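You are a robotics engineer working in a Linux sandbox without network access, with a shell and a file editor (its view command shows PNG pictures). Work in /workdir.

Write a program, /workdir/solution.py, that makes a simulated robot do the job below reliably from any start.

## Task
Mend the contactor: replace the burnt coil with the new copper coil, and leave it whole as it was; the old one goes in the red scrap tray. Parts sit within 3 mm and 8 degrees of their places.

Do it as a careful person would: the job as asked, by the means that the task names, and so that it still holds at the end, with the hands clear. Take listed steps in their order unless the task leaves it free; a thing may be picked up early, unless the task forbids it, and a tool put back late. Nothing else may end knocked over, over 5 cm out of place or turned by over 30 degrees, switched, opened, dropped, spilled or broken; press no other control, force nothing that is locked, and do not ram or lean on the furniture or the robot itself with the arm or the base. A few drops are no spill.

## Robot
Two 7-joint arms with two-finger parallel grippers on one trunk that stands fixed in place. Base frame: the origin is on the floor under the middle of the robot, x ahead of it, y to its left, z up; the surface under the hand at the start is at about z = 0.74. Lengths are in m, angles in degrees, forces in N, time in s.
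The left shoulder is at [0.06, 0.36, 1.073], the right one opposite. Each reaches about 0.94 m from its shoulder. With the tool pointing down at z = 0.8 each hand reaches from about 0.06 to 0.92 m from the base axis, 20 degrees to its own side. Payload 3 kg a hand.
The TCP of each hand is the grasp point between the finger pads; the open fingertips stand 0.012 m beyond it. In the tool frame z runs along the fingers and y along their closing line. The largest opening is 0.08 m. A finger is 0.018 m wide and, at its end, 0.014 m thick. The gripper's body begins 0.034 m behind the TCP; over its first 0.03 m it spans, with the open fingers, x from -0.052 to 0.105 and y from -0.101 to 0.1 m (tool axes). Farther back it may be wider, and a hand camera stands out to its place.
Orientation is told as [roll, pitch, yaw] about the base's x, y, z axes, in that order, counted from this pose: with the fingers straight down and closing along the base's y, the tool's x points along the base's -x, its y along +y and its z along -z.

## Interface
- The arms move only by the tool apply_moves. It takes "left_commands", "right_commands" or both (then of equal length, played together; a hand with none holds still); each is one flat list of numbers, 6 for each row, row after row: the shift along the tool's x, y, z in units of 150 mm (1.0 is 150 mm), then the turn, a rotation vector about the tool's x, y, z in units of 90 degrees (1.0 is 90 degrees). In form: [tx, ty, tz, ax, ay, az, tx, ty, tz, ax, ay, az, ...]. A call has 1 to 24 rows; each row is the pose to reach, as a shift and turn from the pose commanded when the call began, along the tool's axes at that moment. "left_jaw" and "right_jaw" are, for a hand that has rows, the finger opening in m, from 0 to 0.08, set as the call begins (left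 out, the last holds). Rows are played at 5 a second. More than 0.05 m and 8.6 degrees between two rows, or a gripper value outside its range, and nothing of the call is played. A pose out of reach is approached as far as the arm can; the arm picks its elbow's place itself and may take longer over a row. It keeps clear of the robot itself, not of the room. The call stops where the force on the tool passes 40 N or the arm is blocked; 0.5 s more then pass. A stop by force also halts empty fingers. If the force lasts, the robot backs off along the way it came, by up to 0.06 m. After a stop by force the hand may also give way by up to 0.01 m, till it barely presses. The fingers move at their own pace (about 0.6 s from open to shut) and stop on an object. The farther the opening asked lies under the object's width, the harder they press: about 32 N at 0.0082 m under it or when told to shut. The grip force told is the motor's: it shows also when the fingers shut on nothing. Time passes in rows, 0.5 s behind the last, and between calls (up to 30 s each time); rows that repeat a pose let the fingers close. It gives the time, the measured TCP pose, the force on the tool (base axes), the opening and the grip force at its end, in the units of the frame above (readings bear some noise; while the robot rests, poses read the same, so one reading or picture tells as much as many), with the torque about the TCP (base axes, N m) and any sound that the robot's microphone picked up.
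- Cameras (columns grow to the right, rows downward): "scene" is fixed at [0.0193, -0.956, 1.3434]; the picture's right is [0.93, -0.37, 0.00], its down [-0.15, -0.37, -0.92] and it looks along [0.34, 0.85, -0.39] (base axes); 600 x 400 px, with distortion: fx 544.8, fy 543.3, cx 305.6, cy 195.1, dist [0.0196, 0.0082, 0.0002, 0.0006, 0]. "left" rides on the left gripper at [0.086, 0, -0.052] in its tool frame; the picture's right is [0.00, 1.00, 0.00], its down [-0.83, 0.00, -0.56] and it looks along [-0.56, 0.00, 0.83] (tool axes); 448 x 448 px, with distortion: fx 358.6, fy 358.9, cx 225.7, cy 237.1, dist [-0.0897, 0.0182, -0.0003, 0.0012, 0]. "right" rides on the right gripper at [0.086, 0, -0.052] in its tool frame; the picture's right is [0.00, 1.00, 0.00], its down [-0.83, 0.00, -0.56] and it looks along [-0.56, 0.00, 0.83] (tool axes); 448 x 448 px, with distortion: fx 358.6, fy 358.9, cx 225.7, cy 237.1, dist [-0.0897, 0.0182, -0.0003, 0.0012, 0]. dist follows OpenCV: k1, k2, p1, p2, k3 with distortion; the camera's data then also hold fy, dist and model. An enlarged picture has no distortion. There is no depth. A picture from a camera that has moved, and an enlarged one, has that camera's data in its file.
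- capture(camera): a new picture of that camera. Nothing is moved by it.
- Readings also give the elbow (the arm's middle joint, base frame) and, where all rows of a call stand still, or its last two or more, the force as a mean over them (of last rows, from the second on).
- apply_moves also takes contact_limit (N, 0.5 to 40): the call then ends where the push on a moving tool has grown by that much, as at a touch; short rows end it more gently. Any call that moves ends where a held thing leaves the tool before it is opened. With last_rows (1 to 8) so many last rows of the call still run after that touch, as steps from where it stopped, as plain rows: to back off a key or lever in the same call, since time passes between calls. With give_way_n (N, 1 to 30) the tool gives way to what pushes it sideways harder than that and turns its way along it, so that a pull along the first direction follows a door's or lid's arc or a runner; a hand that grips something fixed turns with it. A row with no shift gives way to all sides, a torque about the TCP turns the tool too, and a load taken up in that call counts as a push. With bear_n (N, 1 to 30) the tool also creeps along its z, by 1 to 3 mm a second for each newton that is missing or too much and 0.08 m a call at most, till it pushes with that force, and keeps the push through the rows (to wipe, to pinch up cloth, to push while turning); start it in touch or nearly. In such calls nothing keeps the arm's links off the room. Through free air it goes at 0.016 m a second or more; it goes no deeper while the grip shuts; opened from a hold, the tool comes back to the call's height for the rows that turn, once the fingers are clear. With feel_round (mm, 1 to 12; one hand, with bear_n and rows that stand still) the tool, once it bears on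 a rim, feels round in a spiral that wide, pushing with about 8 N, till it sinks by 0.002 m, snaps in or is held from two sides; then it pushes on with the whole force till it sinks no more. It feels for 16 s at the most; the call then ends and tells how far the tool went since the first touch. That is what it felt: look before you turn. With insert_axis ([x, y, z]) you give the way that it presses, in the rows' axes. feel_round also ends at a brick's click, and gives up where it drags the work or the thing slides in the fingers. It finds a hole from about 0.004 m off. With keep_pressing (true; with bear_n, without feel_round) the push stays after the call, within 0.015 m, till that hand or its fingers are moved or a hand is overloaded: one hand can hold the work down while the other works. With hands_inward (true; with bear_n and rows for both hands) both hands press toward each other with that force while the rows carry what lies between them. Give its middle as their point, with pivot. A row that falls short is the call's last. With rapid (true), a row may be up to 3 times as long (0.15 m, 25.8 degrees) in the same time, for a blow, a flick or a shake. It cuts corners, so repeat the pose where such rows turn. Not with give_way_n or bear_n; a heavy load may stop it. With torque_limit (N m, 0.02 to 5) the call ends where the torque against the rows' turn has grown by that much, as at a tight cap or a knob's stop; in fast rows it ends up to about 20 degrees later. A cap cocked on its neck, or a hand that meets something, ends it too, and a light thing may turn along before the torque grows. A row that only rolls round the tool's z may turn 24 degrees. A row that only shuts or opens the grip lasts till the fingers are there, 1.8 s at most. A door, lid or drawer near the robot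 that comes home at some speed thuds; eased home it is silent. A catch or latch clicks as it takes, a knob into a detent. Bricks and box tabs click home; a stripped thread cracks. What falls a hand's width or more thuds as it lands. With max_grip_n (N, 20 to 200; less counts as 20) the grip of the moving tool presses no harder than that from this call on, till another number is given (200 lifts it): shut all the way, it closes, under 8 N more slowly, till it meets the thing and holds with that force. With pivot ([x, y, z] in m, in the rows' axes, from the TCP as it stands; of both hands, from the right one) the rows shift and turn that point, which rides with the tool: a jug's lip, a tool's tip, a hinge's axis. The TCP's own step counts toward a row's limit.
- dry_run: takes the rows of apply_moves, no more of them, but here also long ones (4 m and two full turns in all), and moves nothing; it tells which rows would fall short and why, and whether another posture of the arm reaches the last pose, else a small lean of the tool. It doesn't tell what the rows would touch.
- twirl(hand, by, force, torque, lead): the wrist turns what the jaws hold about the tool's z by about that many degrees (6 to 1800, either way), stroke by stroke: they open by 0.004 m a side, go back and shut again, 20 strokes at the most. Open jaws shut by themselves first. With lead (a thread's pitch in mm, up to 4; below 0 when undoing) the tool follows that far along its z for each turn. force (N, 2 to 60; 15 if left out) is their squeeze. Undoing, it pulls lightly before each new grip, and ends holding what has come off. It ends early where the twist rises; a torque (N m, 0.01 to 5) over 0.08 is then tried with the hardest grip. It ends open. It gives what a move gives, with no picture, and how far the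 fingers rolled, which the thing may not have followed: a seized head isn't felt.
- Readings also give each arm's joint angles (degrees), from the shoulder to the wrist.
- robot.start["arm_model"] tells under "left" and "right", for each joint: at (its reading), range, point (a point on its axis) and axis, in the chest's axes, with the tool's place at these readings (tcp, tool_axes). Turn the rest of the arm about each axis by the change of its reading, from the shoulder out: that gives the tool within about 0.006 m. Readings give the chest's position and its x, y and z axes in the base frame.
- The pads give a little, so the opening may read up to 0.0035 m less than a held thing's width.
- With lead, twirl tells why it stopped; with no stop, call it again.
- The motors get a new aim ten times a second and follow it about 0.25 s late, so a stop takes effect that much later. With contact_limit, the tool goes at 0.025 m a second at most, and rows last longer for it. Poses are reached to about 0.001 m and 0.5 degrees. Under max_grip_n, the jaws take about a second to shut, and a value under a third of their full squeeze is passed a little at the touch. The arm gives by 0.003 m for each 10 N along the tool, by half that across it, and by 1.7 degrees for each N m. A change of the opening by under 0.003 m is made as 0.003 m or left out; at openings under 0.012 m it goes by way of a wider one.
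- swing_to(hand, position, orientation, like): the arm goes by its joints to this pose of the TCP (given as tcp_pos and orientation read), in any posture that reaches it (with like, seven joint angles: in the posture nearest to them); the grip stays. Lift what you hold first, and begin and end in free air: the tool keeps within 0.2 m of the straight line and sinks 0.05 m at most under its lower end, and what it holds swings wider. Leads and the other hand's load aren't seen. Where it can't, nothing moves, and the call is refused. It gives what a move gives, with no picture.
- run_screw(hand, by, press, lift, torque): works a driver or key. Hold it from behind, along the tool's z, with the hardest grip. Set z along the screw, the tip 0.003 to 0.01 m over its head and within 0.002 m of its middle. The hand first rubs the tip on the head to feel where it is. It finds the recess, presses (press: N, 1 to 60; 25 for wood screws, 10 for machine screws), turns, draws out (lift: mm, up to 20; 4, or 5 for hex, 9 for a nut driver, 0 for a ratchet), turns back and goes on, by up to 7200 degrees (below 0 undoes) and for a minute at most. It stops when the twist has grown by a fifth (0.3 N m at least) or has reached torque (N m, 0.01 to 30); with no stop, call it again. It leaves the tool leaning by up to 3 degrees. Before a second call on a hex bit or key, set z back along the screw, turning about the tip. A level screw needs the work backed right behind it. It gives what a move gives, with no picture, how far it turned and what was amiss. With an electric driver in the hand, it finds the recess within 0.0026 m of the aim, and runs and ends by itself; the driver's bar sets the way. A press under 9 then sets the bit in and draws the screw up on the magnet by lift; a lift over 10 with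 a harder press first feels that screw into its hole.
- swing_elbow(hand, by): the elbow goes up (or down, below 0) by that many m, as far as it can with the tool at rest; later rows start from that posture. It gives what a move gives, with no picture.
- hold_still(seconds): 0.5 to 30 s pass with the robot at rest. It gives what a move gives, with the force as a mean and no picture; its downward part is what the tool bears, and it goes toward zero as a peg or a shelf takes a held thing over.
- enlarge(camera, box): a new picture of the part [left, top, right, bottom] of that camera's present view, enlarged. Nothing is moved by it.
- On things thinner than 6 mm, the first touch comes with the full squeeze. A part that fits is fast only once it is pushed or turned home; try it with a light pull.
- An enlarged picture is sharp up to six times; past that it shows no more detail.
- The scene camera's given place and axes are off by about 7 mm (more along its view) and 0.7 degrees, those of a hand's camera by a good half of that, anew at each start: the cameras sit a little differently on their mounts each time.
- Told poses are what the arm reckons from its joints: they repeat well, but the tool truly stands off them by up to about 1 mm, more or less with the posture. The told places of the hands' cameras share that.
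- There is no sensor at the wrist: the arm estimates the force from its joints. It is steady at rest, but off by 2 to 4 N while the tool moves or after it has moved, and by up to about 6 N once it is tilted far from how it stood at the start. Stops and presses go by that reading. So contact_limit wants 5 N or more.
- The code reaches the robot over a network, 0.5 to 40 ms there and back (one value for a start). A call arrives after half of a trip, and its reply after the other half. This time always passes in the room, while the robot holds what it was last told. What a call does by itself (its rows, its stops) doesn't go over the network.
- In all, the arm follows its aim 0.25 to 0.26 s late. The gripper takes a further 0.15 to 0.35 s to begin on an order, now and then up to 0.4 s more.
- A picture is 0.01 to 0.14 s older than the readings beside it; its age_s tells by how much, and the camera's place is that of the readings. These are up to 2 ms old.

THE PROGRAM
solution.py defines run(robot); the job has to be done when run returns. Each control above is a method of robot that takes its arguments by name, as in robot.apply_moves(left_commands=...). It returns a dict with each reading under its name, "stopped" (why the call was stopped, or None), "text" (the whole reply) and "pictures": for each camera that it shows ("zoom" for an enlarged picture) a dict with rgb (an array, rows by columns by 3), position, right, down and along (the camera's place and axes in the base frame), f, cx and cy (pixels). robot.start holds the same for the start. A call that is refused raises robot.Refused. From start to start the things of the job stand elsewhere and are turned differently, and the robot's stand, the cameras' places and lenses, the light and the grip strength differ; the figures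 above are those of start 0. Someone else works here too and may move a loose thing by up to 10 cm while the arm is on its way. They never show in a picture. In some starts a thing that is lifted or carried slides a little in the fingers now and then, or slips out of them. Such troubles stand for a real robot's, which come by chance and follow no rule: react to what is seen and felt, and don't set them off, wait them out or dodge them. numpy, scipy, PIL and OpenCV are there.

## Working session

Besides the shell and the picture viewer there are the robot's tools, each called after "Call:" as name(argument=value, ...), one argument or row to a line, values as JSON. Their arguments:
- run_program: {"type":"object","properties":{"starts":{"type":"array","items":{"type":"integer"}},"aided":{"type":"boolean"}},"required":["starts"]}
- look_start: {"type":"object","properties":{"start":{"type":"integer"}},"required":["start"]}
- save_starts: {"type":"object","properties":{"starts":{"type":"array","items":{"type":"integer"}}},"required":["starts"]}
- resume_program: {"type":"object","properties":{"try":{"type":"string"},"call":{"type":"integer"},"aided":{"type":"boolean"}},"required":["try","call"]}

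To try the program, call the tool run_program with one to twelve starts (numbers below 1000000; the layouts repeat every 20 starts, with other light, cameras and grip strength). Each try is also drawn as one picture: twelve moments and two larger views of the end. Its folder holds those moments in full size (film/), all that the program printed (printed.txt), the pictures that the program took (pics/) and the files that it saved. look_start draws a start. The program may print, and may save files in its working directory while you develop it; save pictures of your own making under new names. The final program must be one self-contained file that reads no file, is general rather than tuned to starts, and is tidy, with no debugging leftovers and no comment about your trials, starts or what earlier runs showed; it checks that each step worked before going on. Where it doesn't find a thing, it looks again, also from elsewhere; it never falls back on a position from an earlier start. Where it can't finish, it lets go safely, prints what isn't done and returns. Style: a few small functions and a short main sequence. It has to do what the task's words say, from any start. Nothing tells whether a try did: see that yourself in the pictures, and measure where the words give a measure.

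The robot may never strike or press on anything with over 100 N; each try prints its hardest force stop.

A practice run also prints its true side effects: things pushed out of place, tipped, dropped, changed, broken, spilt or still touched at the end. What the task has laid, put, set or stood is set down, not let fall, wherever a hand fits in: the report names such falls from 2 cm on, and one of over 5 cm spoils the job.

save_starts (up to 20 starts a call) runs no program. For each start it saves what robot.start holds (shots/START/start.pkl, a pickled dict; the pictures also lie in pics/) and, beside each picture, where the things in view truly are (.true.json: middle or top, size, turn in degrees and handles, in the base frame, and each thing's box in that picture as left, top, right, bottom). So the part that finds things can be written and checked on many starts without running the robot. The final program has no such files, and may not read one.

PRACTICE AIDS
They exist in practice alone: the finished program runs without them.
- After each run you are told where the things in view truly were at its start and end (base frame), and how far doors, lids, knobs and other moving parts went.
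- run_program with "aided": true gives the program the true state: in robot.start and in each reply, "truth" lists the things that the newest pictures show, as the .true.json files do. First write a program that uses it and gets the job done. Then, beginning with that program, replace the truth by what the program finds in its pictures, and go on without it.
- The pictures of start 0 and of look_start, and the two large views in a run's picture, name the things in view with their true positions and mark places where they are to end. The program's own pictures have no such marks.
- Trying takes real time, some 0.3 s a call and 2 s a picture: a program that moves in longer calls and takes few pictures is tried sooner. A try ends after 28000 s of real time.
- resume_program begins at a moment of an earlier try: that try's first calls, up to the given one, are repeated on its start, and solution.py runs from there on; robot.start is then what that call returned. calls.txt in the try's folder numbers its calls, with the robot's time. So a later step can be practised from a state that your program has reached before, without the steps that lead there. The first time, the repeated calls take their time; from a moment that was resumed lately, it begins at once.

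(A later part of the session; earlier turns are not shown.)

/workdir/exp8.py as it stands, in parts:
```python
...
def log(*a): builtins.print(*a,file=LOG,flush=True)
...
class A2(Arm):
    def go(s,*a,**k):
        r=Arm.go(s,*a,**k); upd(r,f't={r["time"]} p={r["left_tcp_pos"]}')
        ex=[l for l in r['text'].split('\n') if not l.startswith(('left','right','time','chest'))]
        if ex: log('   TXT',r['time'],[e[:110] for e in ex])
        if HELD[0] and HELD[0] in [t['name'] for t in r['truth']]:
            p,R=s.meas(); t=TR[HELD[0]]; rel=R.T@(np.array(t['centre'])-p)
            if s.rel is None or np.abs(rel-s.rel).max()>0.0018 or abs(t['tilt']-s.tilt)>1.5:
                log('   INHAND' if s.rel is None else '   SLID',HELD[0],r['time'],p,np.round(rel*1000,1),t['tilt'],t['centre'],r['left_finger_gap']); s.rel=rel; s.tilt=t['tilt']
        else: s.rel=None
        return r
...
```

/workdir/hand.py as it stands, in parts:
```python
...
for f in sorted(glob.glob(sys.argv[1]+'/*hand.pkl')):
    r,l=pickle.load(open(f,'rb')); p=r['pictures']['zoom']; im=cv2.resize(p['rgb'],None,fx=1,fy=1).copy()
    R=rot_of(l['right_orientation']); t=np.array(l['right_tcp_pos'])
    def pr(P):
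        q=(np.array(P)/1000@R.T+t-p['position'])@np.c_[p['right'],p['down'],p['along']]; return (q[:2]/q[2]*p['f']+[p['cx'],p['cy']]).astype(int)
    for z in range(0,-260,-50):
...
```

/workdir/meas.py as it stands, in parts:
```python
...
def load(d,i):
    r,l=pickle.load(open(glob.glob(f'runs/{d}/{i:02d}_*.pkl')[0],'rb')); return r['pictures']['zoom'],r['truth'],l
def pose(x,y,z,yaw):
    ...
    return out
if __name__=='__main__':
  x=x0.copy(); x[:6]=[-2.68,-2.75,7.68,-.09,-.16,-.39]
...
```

View /workdir/pics/m.png

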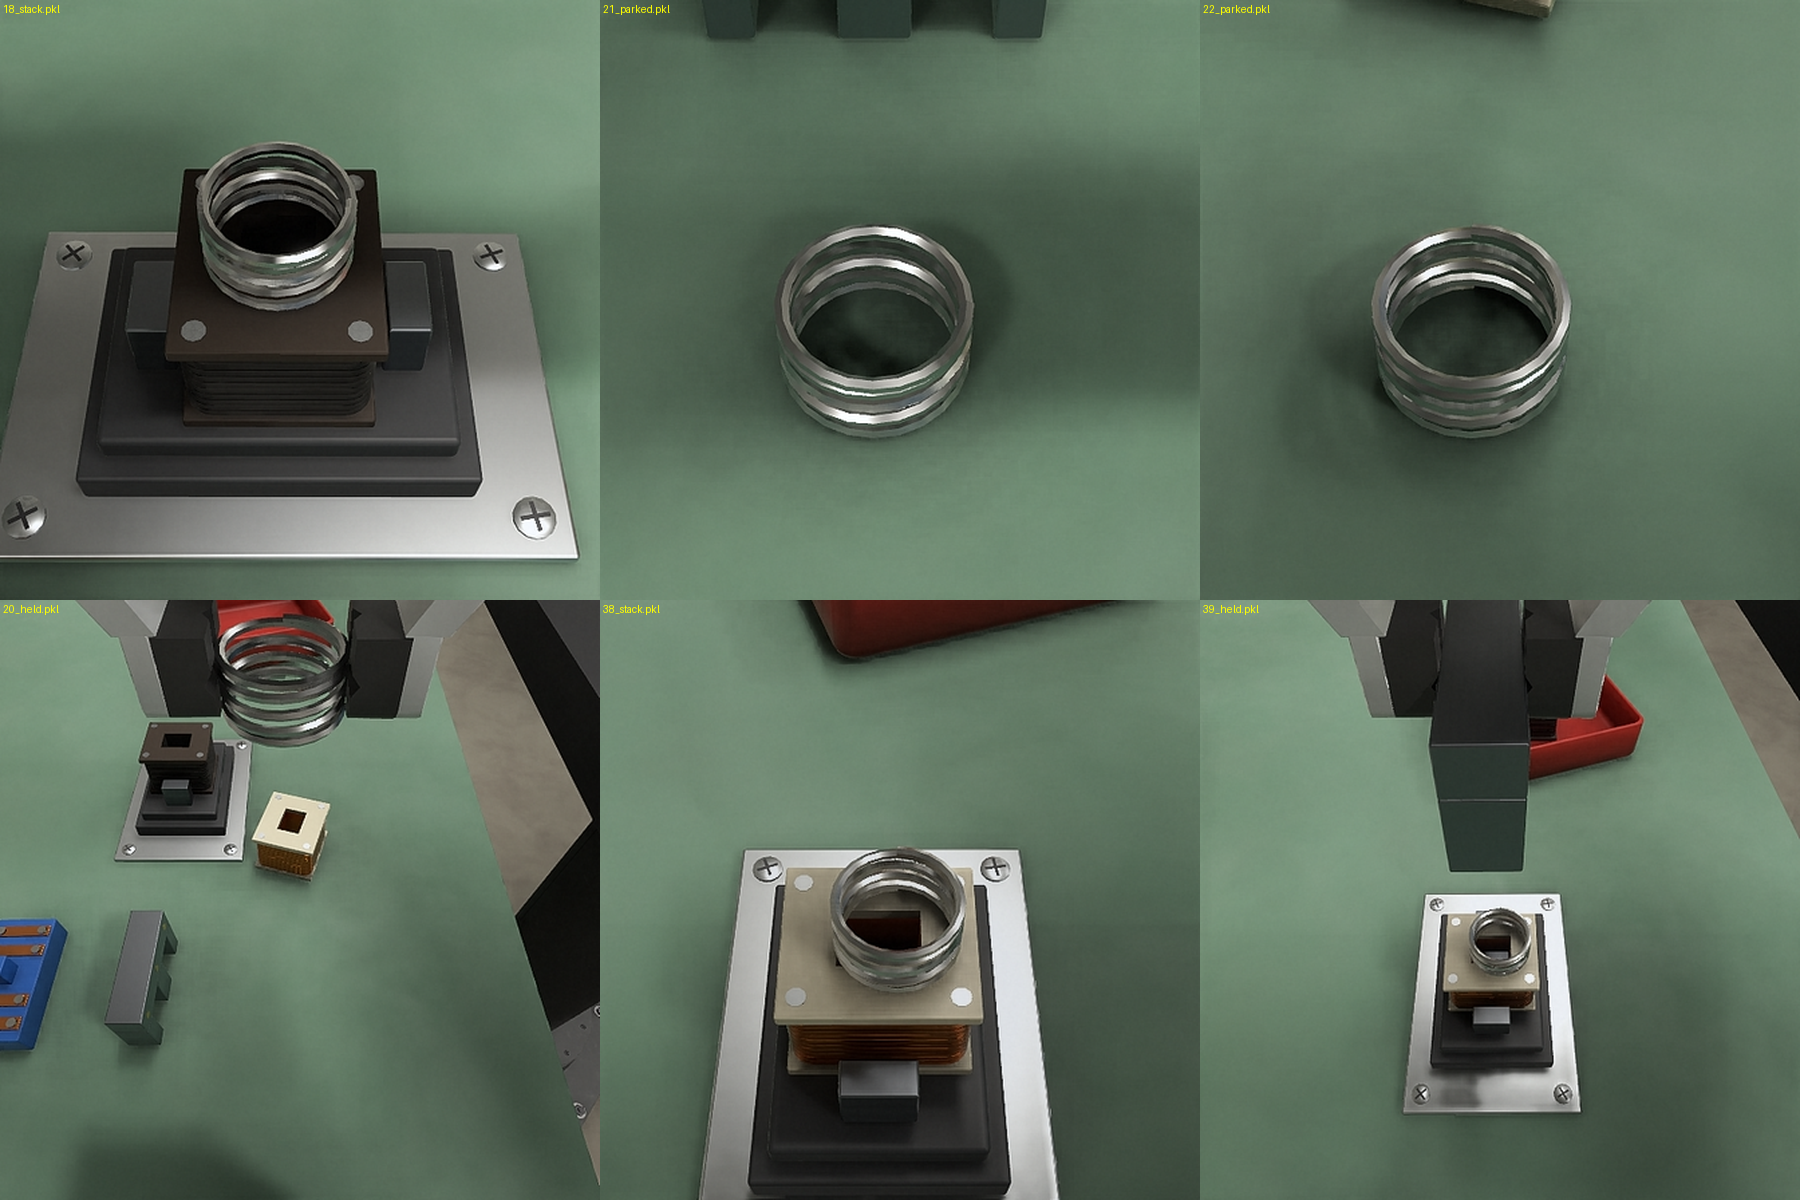

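```bash
mkdir -p /workdir/src; cd /workdir; cat > src/a_model.py <<'E'
"""Mend the contactor: take it apart, scrap the burnt coil, fit the new one and close it again.

The left arm does the work. Things are found by fitting the edges of small box models to the
hand camera's pictures, and every move is checked against a height map of the bench.
Poses are 4 x 4 matrices in the base frame; lengths are in m and angles in degrees.
"""
import itertools

import cv2
import numpy as np
from scipy import ndimage
from scipy.optimize import least_squares
from scipy.spatial.transform import Rotation

BENCH = 0.74
MM = 0.001
UP = np.array([0.0, 0.0, 1.0])
inv = np.linalg.inv
norm = np.linalg.norm


class Mishap(Exception):
    """A step did not work; look again and go on."""


class Stuck(Exception):
    """The job cannot be finished."""


# ---------------------------------------------------------------- geometry

def frame(position=(0, 0, 0), turn=(0, 0, 0)):
    pose = np.eye(4)
    pose[:3, :3] = Rotation.from_rotvec(turn, degrees=True).as_matrix()
    pose[:3, 3] = position
    return pose


def moved(pose, shift=(0, 0, 0), turn=(0, 0, 0)):
    """The pose shifted, and turned about its own origin, along the base's axes."""
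    result = frame(turn=turn) @ pose
    result[:3, 3] = pose[:3, 3] + shift
    return result


def carried(pose, points):
    """Points given in a pose's axes (or in those of a stack of poses), in the base frame."""
    return points @ pose[..., :3, :3].swapaxes(-1, -2) + pose[..., None, :3, 3]


def turn_between(a, b):
    return Rotation.from_matrix(b[..., :3, :3] @ a[..., :3, :3].swapaxes(-1, -2)).as_rotvec(degrees=True)


def differ(a, b, shift, turn):
    return norm(a[:3, 3] - b[:3, 3]) > shift or norm(turn_between(a, b)) > turn


def grid(*axes):
    return np.stack(np.meshgrid(*axes, indexing="ij"), -1).reshape(-1, len(axes))


def steps(reach, step):
    """Values from -reach to reach, zero among them."""
    return np.arange(-(reach // step), reach // step + 1) * step


def box(half_x, half_y, foot, top, x=0, y=0):
    """A box as its low and high corner, from sizes in mm."""
    return MM * np.array([[x - half_x, y - half_y, foot], [x + half_x, y + half_y, top]])


def corners(solid):
    return grid(*solid.T)


def skin(solid, step):
    """Points spread over the faces of a box."""
    points = grid(*[np.linspace(a, b, int((b - a) / step) + 2) for a, b in solid.T])
    return points[((points == solid[0]) | (points == solid[1])).any(1)]


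def box_edges(solid):
    return [(a, b) for a, b in itertools.combinations(np.unique(corners(solid), axis=0), 2) if (a != b).sum() == 1]


def circle_edges(radius, z, x=0, y=0):
    angles = np.linspace(0, 2 * np.pi, int(2.5 * radius) + 4)
    points = MM * np.c_[x + radius * np.cos(angles), y + radius * np.sin(angles), np.full_like(angles, z)]
    return list(zip(points, points[1:]))


def hidden(points, eye, solids, pose):
    """Which points the boxes at that pose hide from the eye."""
    start = carried(inv(pose), points)[:, None]
    ray = carried(inv(pose), eye[None]) - start + 1e-12
    a, b = (solids[:, 0] + 1e-4 - start) / ray, (solids[:, 1] - 1e-4 - start) / ray
    return (np.minimum(a, b).max(2).clip(0) < np.maximum(a, b).min(2).clip(None, 1)).any(1)


# ---------------------------------------------------------------- the things

GREEN, BLUE, RED, COPPER, PALE, DARK = range(6)


class Thing:
    """A rigid thing, drawn from its foot up with x along its length; its pose is that of its middle.

    solids: boxes that it fills. edges: lines that show on it. colours: what it is seen in.
    seat: height of its foot over the bench when fitted. grip: height of the TCP over its foot.
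    rests: its own directions that can point down when it lies still.
    """

    def __init__(self, name, colours, solids, edges, seat=0, grip=0, squeeze=40, rests=()):
        solids = np.array(solids)
        self.half = (solids[:, 1].max(0) - solids[:, 0].min(0)) / 2
        middle = self.half * UP
        self.name, self.colours, self.squeeze = name, colours, squeeze
        self.solids = solids - middle
        self.corners = np.vstack([corners(solid) for solid in self.solids])
        self.seat, self.grip = seat * MM + middle[2], grip * MM - middle[2]
        points, tangents = [], []
        for a, b in edges:
            count = max(1, round(norm(b - a) / 0.0025))
            points += [a + (b - a) * (i + 0.5) / count - middle for i in range(count)]
            tangents += [(b - a) / norm(b - a)] * count
        self.points, self.tangents = np.array(points), np.array(tangents)
        self.rests = [self.resting(down) for down in ((0, 0, -1), *rests)]
        self.pose, self.sure = None, False

    def resting(self, down):
        """Its pose over the origin when it lies with that direction down."""
        rest = frame(turn=Rotation.align_vectors([-UP], [down])[0].as_rotvec(degrees=True))
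        return moved(rest, -UP * carried(rest, self.corners)[:, 2].min())


def outlines(*boxes):
    return [edge for solid in boxes for edge in box_edges(solid)]


def make_things():
    """The fixed base, the tray, the burnt coil, and the parts in the order in which they are fitted."""
    sides = (-1, 1)
    on_sides = [(0, 1, 0), (1, 0, 0)]
    plate = [box(57.4, 39.4, 0, 3), box(38.7, 27.7, 3, 12), box(34, 23, 12, 19), box(6, 8, 19, 34)]
    plate += [box(4, 8, 19, 34, x=24 * s) for s in sides]
    tray = [box(55, 65, 0, 4)] + [box(1.5, 65, 4, 30, x=53.5 * s) for s in sides]
    tray += [box(55, 1.5, 4, 30, y=63.5 * s) for s in sides]
    flanges = [box(17.9, 19.9, 0, 3), box(17.9, 19.9, 25, 28)]
    coil_edges = outlines(*flanges, box(6.5, 8.5, 0, 0), box(6.5, 8.5, 28, 28))
    coil_edges += [edge for a in sides for b in sides for edge in circle_edges(2, 28, 14 * a, 16 * b)]
    coil = dict(solids=flanges + [box(16, 18, 3, 25)], edges=coil_edges, seat=19, grip=21, rests=on_sides + [UP])
    spring = [box(13, 4, 0, 14), box(4, 13, 0, 14), box(9.2, 9.2, 0, 14)]
    spring_edges = circle_edges(13, 13) + circle_edges(11, 14) + circle_edges(13, 1)
    core = [box(28, 8, 22, 34), box(6, 8, 0, 22)] + [box(4, 8, 0, 22, x=24 * s) for s in sides]
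    carrier = [box(31.7, 14.9, 0, 16), box(5, 4, 16, 28)]
    carrier_marks = [box(3, 14, 17.2, 17.2, x=x) for x in (-24, -13, 13, 24)] + [box(28.5, 8.5, 0, 0)]
    hood = [box(37.7, 26.7, 0, 80)]
    hood_marks = [box(35, 6, 80.4, 80.4, y=19 * s) for s in sides] + [box(7.5, 6.5, 80, 80)]
    return (
        Thing("base", (PALE, DARK), plate, outlines(*plate)),
        Thing("scrap tray", (RED,), tray, outlines(box(55, 65, 0, 30))),
        Thing("burnt coil", (DARK,), **coil),
        [Thing("new coil", (PALE, COPPER), **coil),
         Thing("spring", (PALE, DARK), spring, spring_edges, 47, 14, 20, on_sides[:1]),
         Thing("core", (DARK,), core, outlines(*core), 39, 37, 40, on_sides + [UP]),
         Thing("carrier", (BLUE, COPPER), carrier, outlines(*carrier, *carrier_marks), 67, 14, 25,
               on_sides + [(0, 0.68, 0.73), (0.41, 0, 0.91)]),
         Thing("hood", (PALE, DARK), hood, outlines(*hood, *hood_marks), 12, 63, 40, on_sides + [UP])])


def fingers(gap):
    """The two fingers as boxes in the tool's axes."""
    half = gap / 2 / MM
    return np.array([solid for s in (-1, 1) for solid in (box(9, 7, -7, 12, y=s * (half + 7)),
                                                          box(11, 13, -36, -7, y=s * (half + 14)))])

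E
cat > src/b_see.py <<'E'

# ---------------------------------------------------------------- seeing

class View:
    """One picture of the hand camera, with its colours sorted and its edges brought out."""

    def __init__(self, picture, tool, gap, mount):
        self.tool, self.gap, self.mount = tool, gap, mount
        self.told = frame(picture["position"])
        self.told[:3, :3] = np.c_[picture["right"], picture["down"], picture["along"]]
        self.f, self.centre = picture["f"], np.array([picture["cx"], picture["cy"]])
        self.rgb = picture["rgb"].astype(np.float32) + 4
        self.size = np.array(self.rgb.shape[1::-1])
        soft = cv2.GaussianBlur(np.sqrt(self.rgb), (0, 0), 0.8)
        self.slope = (cv2.Sobel(soft, -1, 1, 0) + 1j * cv2.Sobel(soft, -1, 0, 1)) / 8
        self.faint = max(0.15, 2.5 * np.median(norm(self.slope, axis=2)))
        self.lines = (self.slope ** 2).sum(2)
        self.power = (abs(self.slope) ** 2).sum(2)
        self.tint = np.log(cv2.GaussianBlur(self.rgb, (0, 0), 1.2))
        self.tint = self.tint[..., [0, 2]] - self.tint[..., 1:2]

    def sort_colours(self, bench_tint):
        red, blue = np.moveaxis(self.tint - bench_tint, 2, 0)
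        green = np.hypot(red, blue) < 0.1
        near = [cv2.blur(np.float32(a), (121, 121)) for a in ((green + 1e-3) * self.rgb[..., 1], green + 1e-3)]
        self.colour = np.select(
            [green, (blue > 0.3) & (red < 0.1), (red > 0.5) & (blue < -0.2), red > 0.7,
             self.rgb[..., 1] > 0.85 * near[0] / near[1]], [GREEN, BLUE, COPPER, RED, PALE], DARK)

    @property
    def camera(self):
        return self.told @ self.mount

    def project(self, points):
        seen = carried(inv(self.camera), points)
        return seen[..., :2] / seen[..., 2:].clip(0.01) * self.f + self.centre

    def on_level(self, pixel, z):
        """Where a pixel's ray meets that height."""
        camera = self.camera
        ray = camera[:3, :3] @ np.r_[(pixel - self.centre) / self.f, 1]
        return camera[:3, 3] + ray * (z - camera[2, 3]) / ray[2]

    def at(self, image, pixels):
        """An image's values at these pixels; zero outside it."""
        column, row = np.moveaxis(np.rint(pixels).clip(-1, self.size).astype(int) + 1, -1, 0)
        return np.pad(image, 1)[row, column]

    def edges(self, thing, pose, others=()):
        """The points of a thing's edges that show: their places, pixels, normals and weights."""
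        points, tangents = carried(pose, thing.points), thing.tangents @ pose[:3, :3].T
        eye = self.camera[:3, 3]
        pixels = self.project(points)
        along = (self.project(points + tangents * 1e-4) - pixels) @ [1, 1j] + 1e-12
        weights = norm(np.cross(tangents, points - eye), axis=1) / norm(points - eye, axis=1)
        shown = (weights > 0.3) & ((pixels > 3) & (pixels < self.size - 4)).all(1)
        for solids, place in [(thing.solids, pose), (fingers(self.gap), self.tool)] + [(o.solids, o.pose) for o in others]:
            shown &= ~hidden(points, eye, solids, place)
        return points[shown], pixels[shown], (1j * along / abs(along))[shown], weights[shown]

    def cover(self, placed, margin=0):
        """The pixels that boxes cover, from pairs of boxes and their pose."""
        mask = np.zeros(self.rgb.shape[:2], np.uint8)
        for solids, pose in placed:
            for solid in solids:
                outline = self.project(carried(pose, corners(solid))).clip(-5000, 5000)
                cv2.fillConvexPoly(mask, cv2.convexHull(np.rint(outline).astype(np.int32)), 1)
        return cv2.dilate(mask, np.ones((2 * margin + 1,) * 2, np.uint8)) > 0

    def unclaimed(self, others):
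        """1 where no edge of the other things runs, else 0."""
        mask = np.ones(self.rgb.shape[:2], np.uint8)
        for other in others:
            points, pixels, normals, _ = self.edges(other, other.pose, [o for o in others if o is not other])
            reach = 0.0013 * self.f / norm(points - self.camera[:3, 3], axis=1)
            for pixel, half in zip(pixels, np.c_[-normals.imag, normals.real] * reach[:, None]):
                cv2.line(mask, *[tuple(np.rint(pixel + s * half).astype(int).tolist()) for s in (-1, 1)], 0, 3)
        return mask

    def nearest_edges(self, pixels, normals, reach):
        """How far along each normal the nearest clear edge lies (pixels), and how clear it is (0 to 1)."""
        offsets = np.arange(-reach - 0.5, reach + 0.75, 0.5)
        places = (pixels @ [1, 1j])[:, None] + normals[:, None] * offsets
        lines, power = (ndimage.map_coordinates(a, [places.imag, places.real], order=1, mode="nearest")
                        for a in (self.lines, self.power))
        across = (lines * normals.conj()[:, None] ** 2).real
        clear = across.clip(0) / (power + self.faint ** 2)
        peak = (across[:, 1:-1] > across[:, :-2]) & (across[:, 1:-1] >= across[:, 2:])
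        liking = peak * clear[:, 1:-1] * across[:, 1:-1].clip(0) ** 0.2 * np.exp(-(offsets[1:-1] / reach) ** 2)
        rows, best = np.arange(len(pixels)), liking.argmax(1) + 1
        left, middle, right = (across[rows, best + k] for k in (-1, 0, 1))
        fine = 0.25 * (right - left) / (2 * middle - left - right).clip(1e-9)
        return offsets[best] + fine.clip(-0.25, 0.25), clear[rows, best] * peak[rows, best - 1]


def search(thing, views, shapes, places, others, count):
    """The few best poses among those made of every shape (a pose about the origin) at every place."""
    middle = places.mean(0)
    scores = np.zeros((len(shapes), len(places)))
    for view in views:
        free = view.unclaimed(others)
        field = ndimage.gaussian_filter(view.lines * free, 1.3) / (ndimage.gaussian_filter(view.power * free, 1.3) + view.faint ** 2)
        shifts = 2 * np.rint((view.project(places) - view.project(middle[None])) / 2)
        shifts, spread = np.unique(shifts, axis=0, return_inverse=True)
        for k, shape in enumerate(shapes):
            _, pixels, normals, weights = view.edges(thing, moved(shape, middle))
            match = (view.at(field, pixels[:, None] + shifts) * normals.conj()[:, None] ** 2).real
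            scores[k] += (weights @ (match - 0.2))[spread.ravel()]
    found = []
    for k in np.argsort(-scores.max(1)):
        pose = moved(shapes[k], places[scores[k].argmax()])
        if all(differ(pose, other, 0.005, 12) for other in found):
            found.append(pose)
        if len(found) == count:
            break
    return found


def refine(thing, views, guess, slack, others, axes=np.eye(3)):
    """Fits the edges; slack is how far the pose may stray along (mm) and about (degrees) each of the axes."""
    slack = np.r_[np.multiply(slack[:3], MM), np.radians(slack[3:])]
    change = np.zeros(6)
    pose = guess
    for reach in (6, 5, 4, 3, 2.5, 2):
        slopes, misses, trust = [], [], []
        for view in views:
            points, pixels, normals, weights = view.edges(thing, pose, others)
            miss, clear = view.nearest_edges(pixels, normals, reach)
            push = np.stack([((view.project(points + 1e-4 * a) - pixels) @ [1, 1j] / normals).real / 1e-4 for a in axes.T], 1)
            slopes.append(np.c_[push, np.cross((points - pose[:3, 3]) @ axes, push)] * slack)
            misses.append(miss)
            trust.append(clear * weights)
        slopes, misses, trust = np.vstack(slopes), np.concatenate(misses), np.concatenate(trust)
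        step = np.zeros(6)
        for _ in range(4):
            weighted = slopes.T * trust / (1 + ((misses - slopes @ step) / (reach / 3)) ** 2) / 2
            step = np.linalg.solve(weighted @ slopes + np.eye(6), weighted @ misses - change)
        change += step
        pose = moved(guess, axes @ (change * slack)[:3], axes @ np.degrees(change * slack)[3:])
    return pose


def rate(thing, views, pose, others):
    """How much edge speaks for a pose, the share of its edges that show, and the share in its colours."""
    support, weight, coloured, area = 0, 1e-9, 0, 1e-9
    for view in views:
        _, pixels, normals, weights = view.edges(thing, pose, others)
        miss, clear = view.nearest_edges(pixels, normals, 2.5)
        weights = weights * view.at(view.unclaimed(others), pixels)
        support += weights @ (clear * np.exp(-(miss / 1.8) ** 2))
        weight += weights.sum()
        shape = view.cover([(thing.solids, pose)]) & ~view.cover([(fingers(view.gap), view.tool)])
        coloured += np.isin(view.colour[shape], thing.colours).sum()
        area += shape.sum()
    return support - 0.3 * weight, support / weight, coloured / area


def blobs(thing, view, others, count):
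    """Where patches of a thing's size and colours lie that nothing known accounts for."""
    known = view.cover([(o.solids, o.pose) for o in others], 2)
    blind = view.cover([(fingers(view.gap), view.tool)], 8)
    own = np.isin(view.colour, thing.colours) & ~known & ~blind
    width = thing.half.mean() * view.f / (view.camera[2, 3] - BENCH)
    standing_out = ndimage.gaussian_filter(np.float32(own), 0.6 * width) - ndimage.gaussian_filter(np.float32(own | blind), 1.3 * width)
    rows, columns = np.nonzero((standing_out == ndimage.maximum_filter(standing_out, int(2 * width))) & (standing_out > 0.05))
    best = np.argsort(-standing_out[rows, columns])[:count]
    return [view.on_level(np.array([columns[k], rows[k]]), BENCH + thing.half[2]) for k in best]


def solve_mount(whole, views, poses):
    """The camera's error on its mount and the contactor's pose, from how it looks in several views."""
    looks = [view.project(carried(pose, whole.corners)) for view, pose in zip(views, poses)]
    slack = np.array([5 * MM] * 3 + [0.4] * 3 + [1, 1, 90])

    def unpack(x):
        x = x * slack
        return frame(x[:3], x[3:6]), moved(poses[0], (x[6], x[7], 0), UP * x[8])

    def misses(x):
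        mount, pose = unpack(x)
        errors = [x]
        for view, look in zip(views, looks):
            seen = carried(inv(view.told @ mount) @ pose, whole.corners)
            error = (seen[:, :2] - (look - view.centre) / view.f * seen[:, 2:]) / MM
            errors += [error.mean(0) / 0.5, (error - error.mean(0)).ravel() / 0.2 / len(error) ** 0.5]
        return np.concatenate(errors)

    return unpack(least_squares(misses, np.zeros(9), loss="soft_l1", f_scale=3).x)

E
cat > tv.py <<'E'
import pickle,glob,numpy as np,cv2,time,sys
exec(open('src/a_model.py').read()+open('src/b_see.py').read())
DOWN=np.diag([-1.,1.,-1.])
def tool_of(l,side='left'):
    T=frame(l[side+'_tcp_pos']); T[:3,:3]=Rotation.from_euler('xyz',l[side+'_orientation'],degrees=True).as_matrix()@DOWN; return T
def load(f,mount,tint=None):
    r,l=pickle.load(open(f,'rb')); v=View(r['pictures']['zoom'],tool_of(l),l['left_finger_gap'],mount); v.truth={t['name']:t for t in r['truth'] if 'centre' in t or t['name'] not in [u['name'] for u in r['truth'] if 'centre' in u]}
    if tint is not None: v.sort_colours(tint)
    return v
def tint_of(v):
    t=v.tint.reshape(-1,2); return np.median(t[(t[:,0]<-0.08)&(t[:,1]<-0.05)],0)
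PAL=np.array([[0,160,0],[0,0,255],[255,0,0],[255,140,0],[230,230,230],[40,40,40]],np.uint8)
def draw(v,items,size=448,text=''):
    im=cv2.resize(np.uint8((v.rgb-4).clip(0,255)),None,fx=2,fy=2)
    for th,pose,others in items:
        _,px,n,w=v.edges(th,pose,others); m,c=v.nearest_edges(px,n,2.5); s=c*np.exp(-(m/1.8)**2)
        for p,q in zip(px,s): cv2.circle(im,tuple(np.rint(p*2+.5).astype(int).tolist()),2,(255,255,0) if q>.4 else (255,0,255),-1)
    im=cv2.resize(im[::-1,::-1],(size,size),interpolation=cv2.INTER_AREA); cv2.putText(im,text,(3,12),0,0.42,(255,255,255),1); return im
def sheet(ims,cols,name='pics/m.png'):
    ims=list(ims)+[np.zeros_like(ims[0])]*(-len(ims)%cols)
    cv2.imwrite(name,np.vstack([np.hstack(ims[i:i+cols]) for i in range(0,len(ims),cols)])[:,:,::-1])
def yaw_of(T): return np.degrees(np.arctan2(T[1,0],T[0,0]))
if __name__=='__main__':
    ims=[]
    for d,ids in (('007_start26',(1,7,11,15,23,28)),('007_start24',(1,10,14,18,26,36)),('007_start20',(1,10,14,18,20,23)),('008_start1',(10,25,39,6,20,30))):
        t=tint_of(load(f'runs/{d}/01_survey.pkl',np.eye(4))) if d!='008_start1' else tint_of(load(glob.glob(f'runs/{d}/10_*')[0],np.eye(4)))
        for i in ids:
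            v=load(glob.glob(f'runs/{d}/{i:02d}_*')[0],np.eye(4),t); ims.append(cv2.resize(PAL[v.colour][::-1,::-1],(280,280)))
    sheet(ims,6)
E
python tv.py
```

```text
(no output)
```

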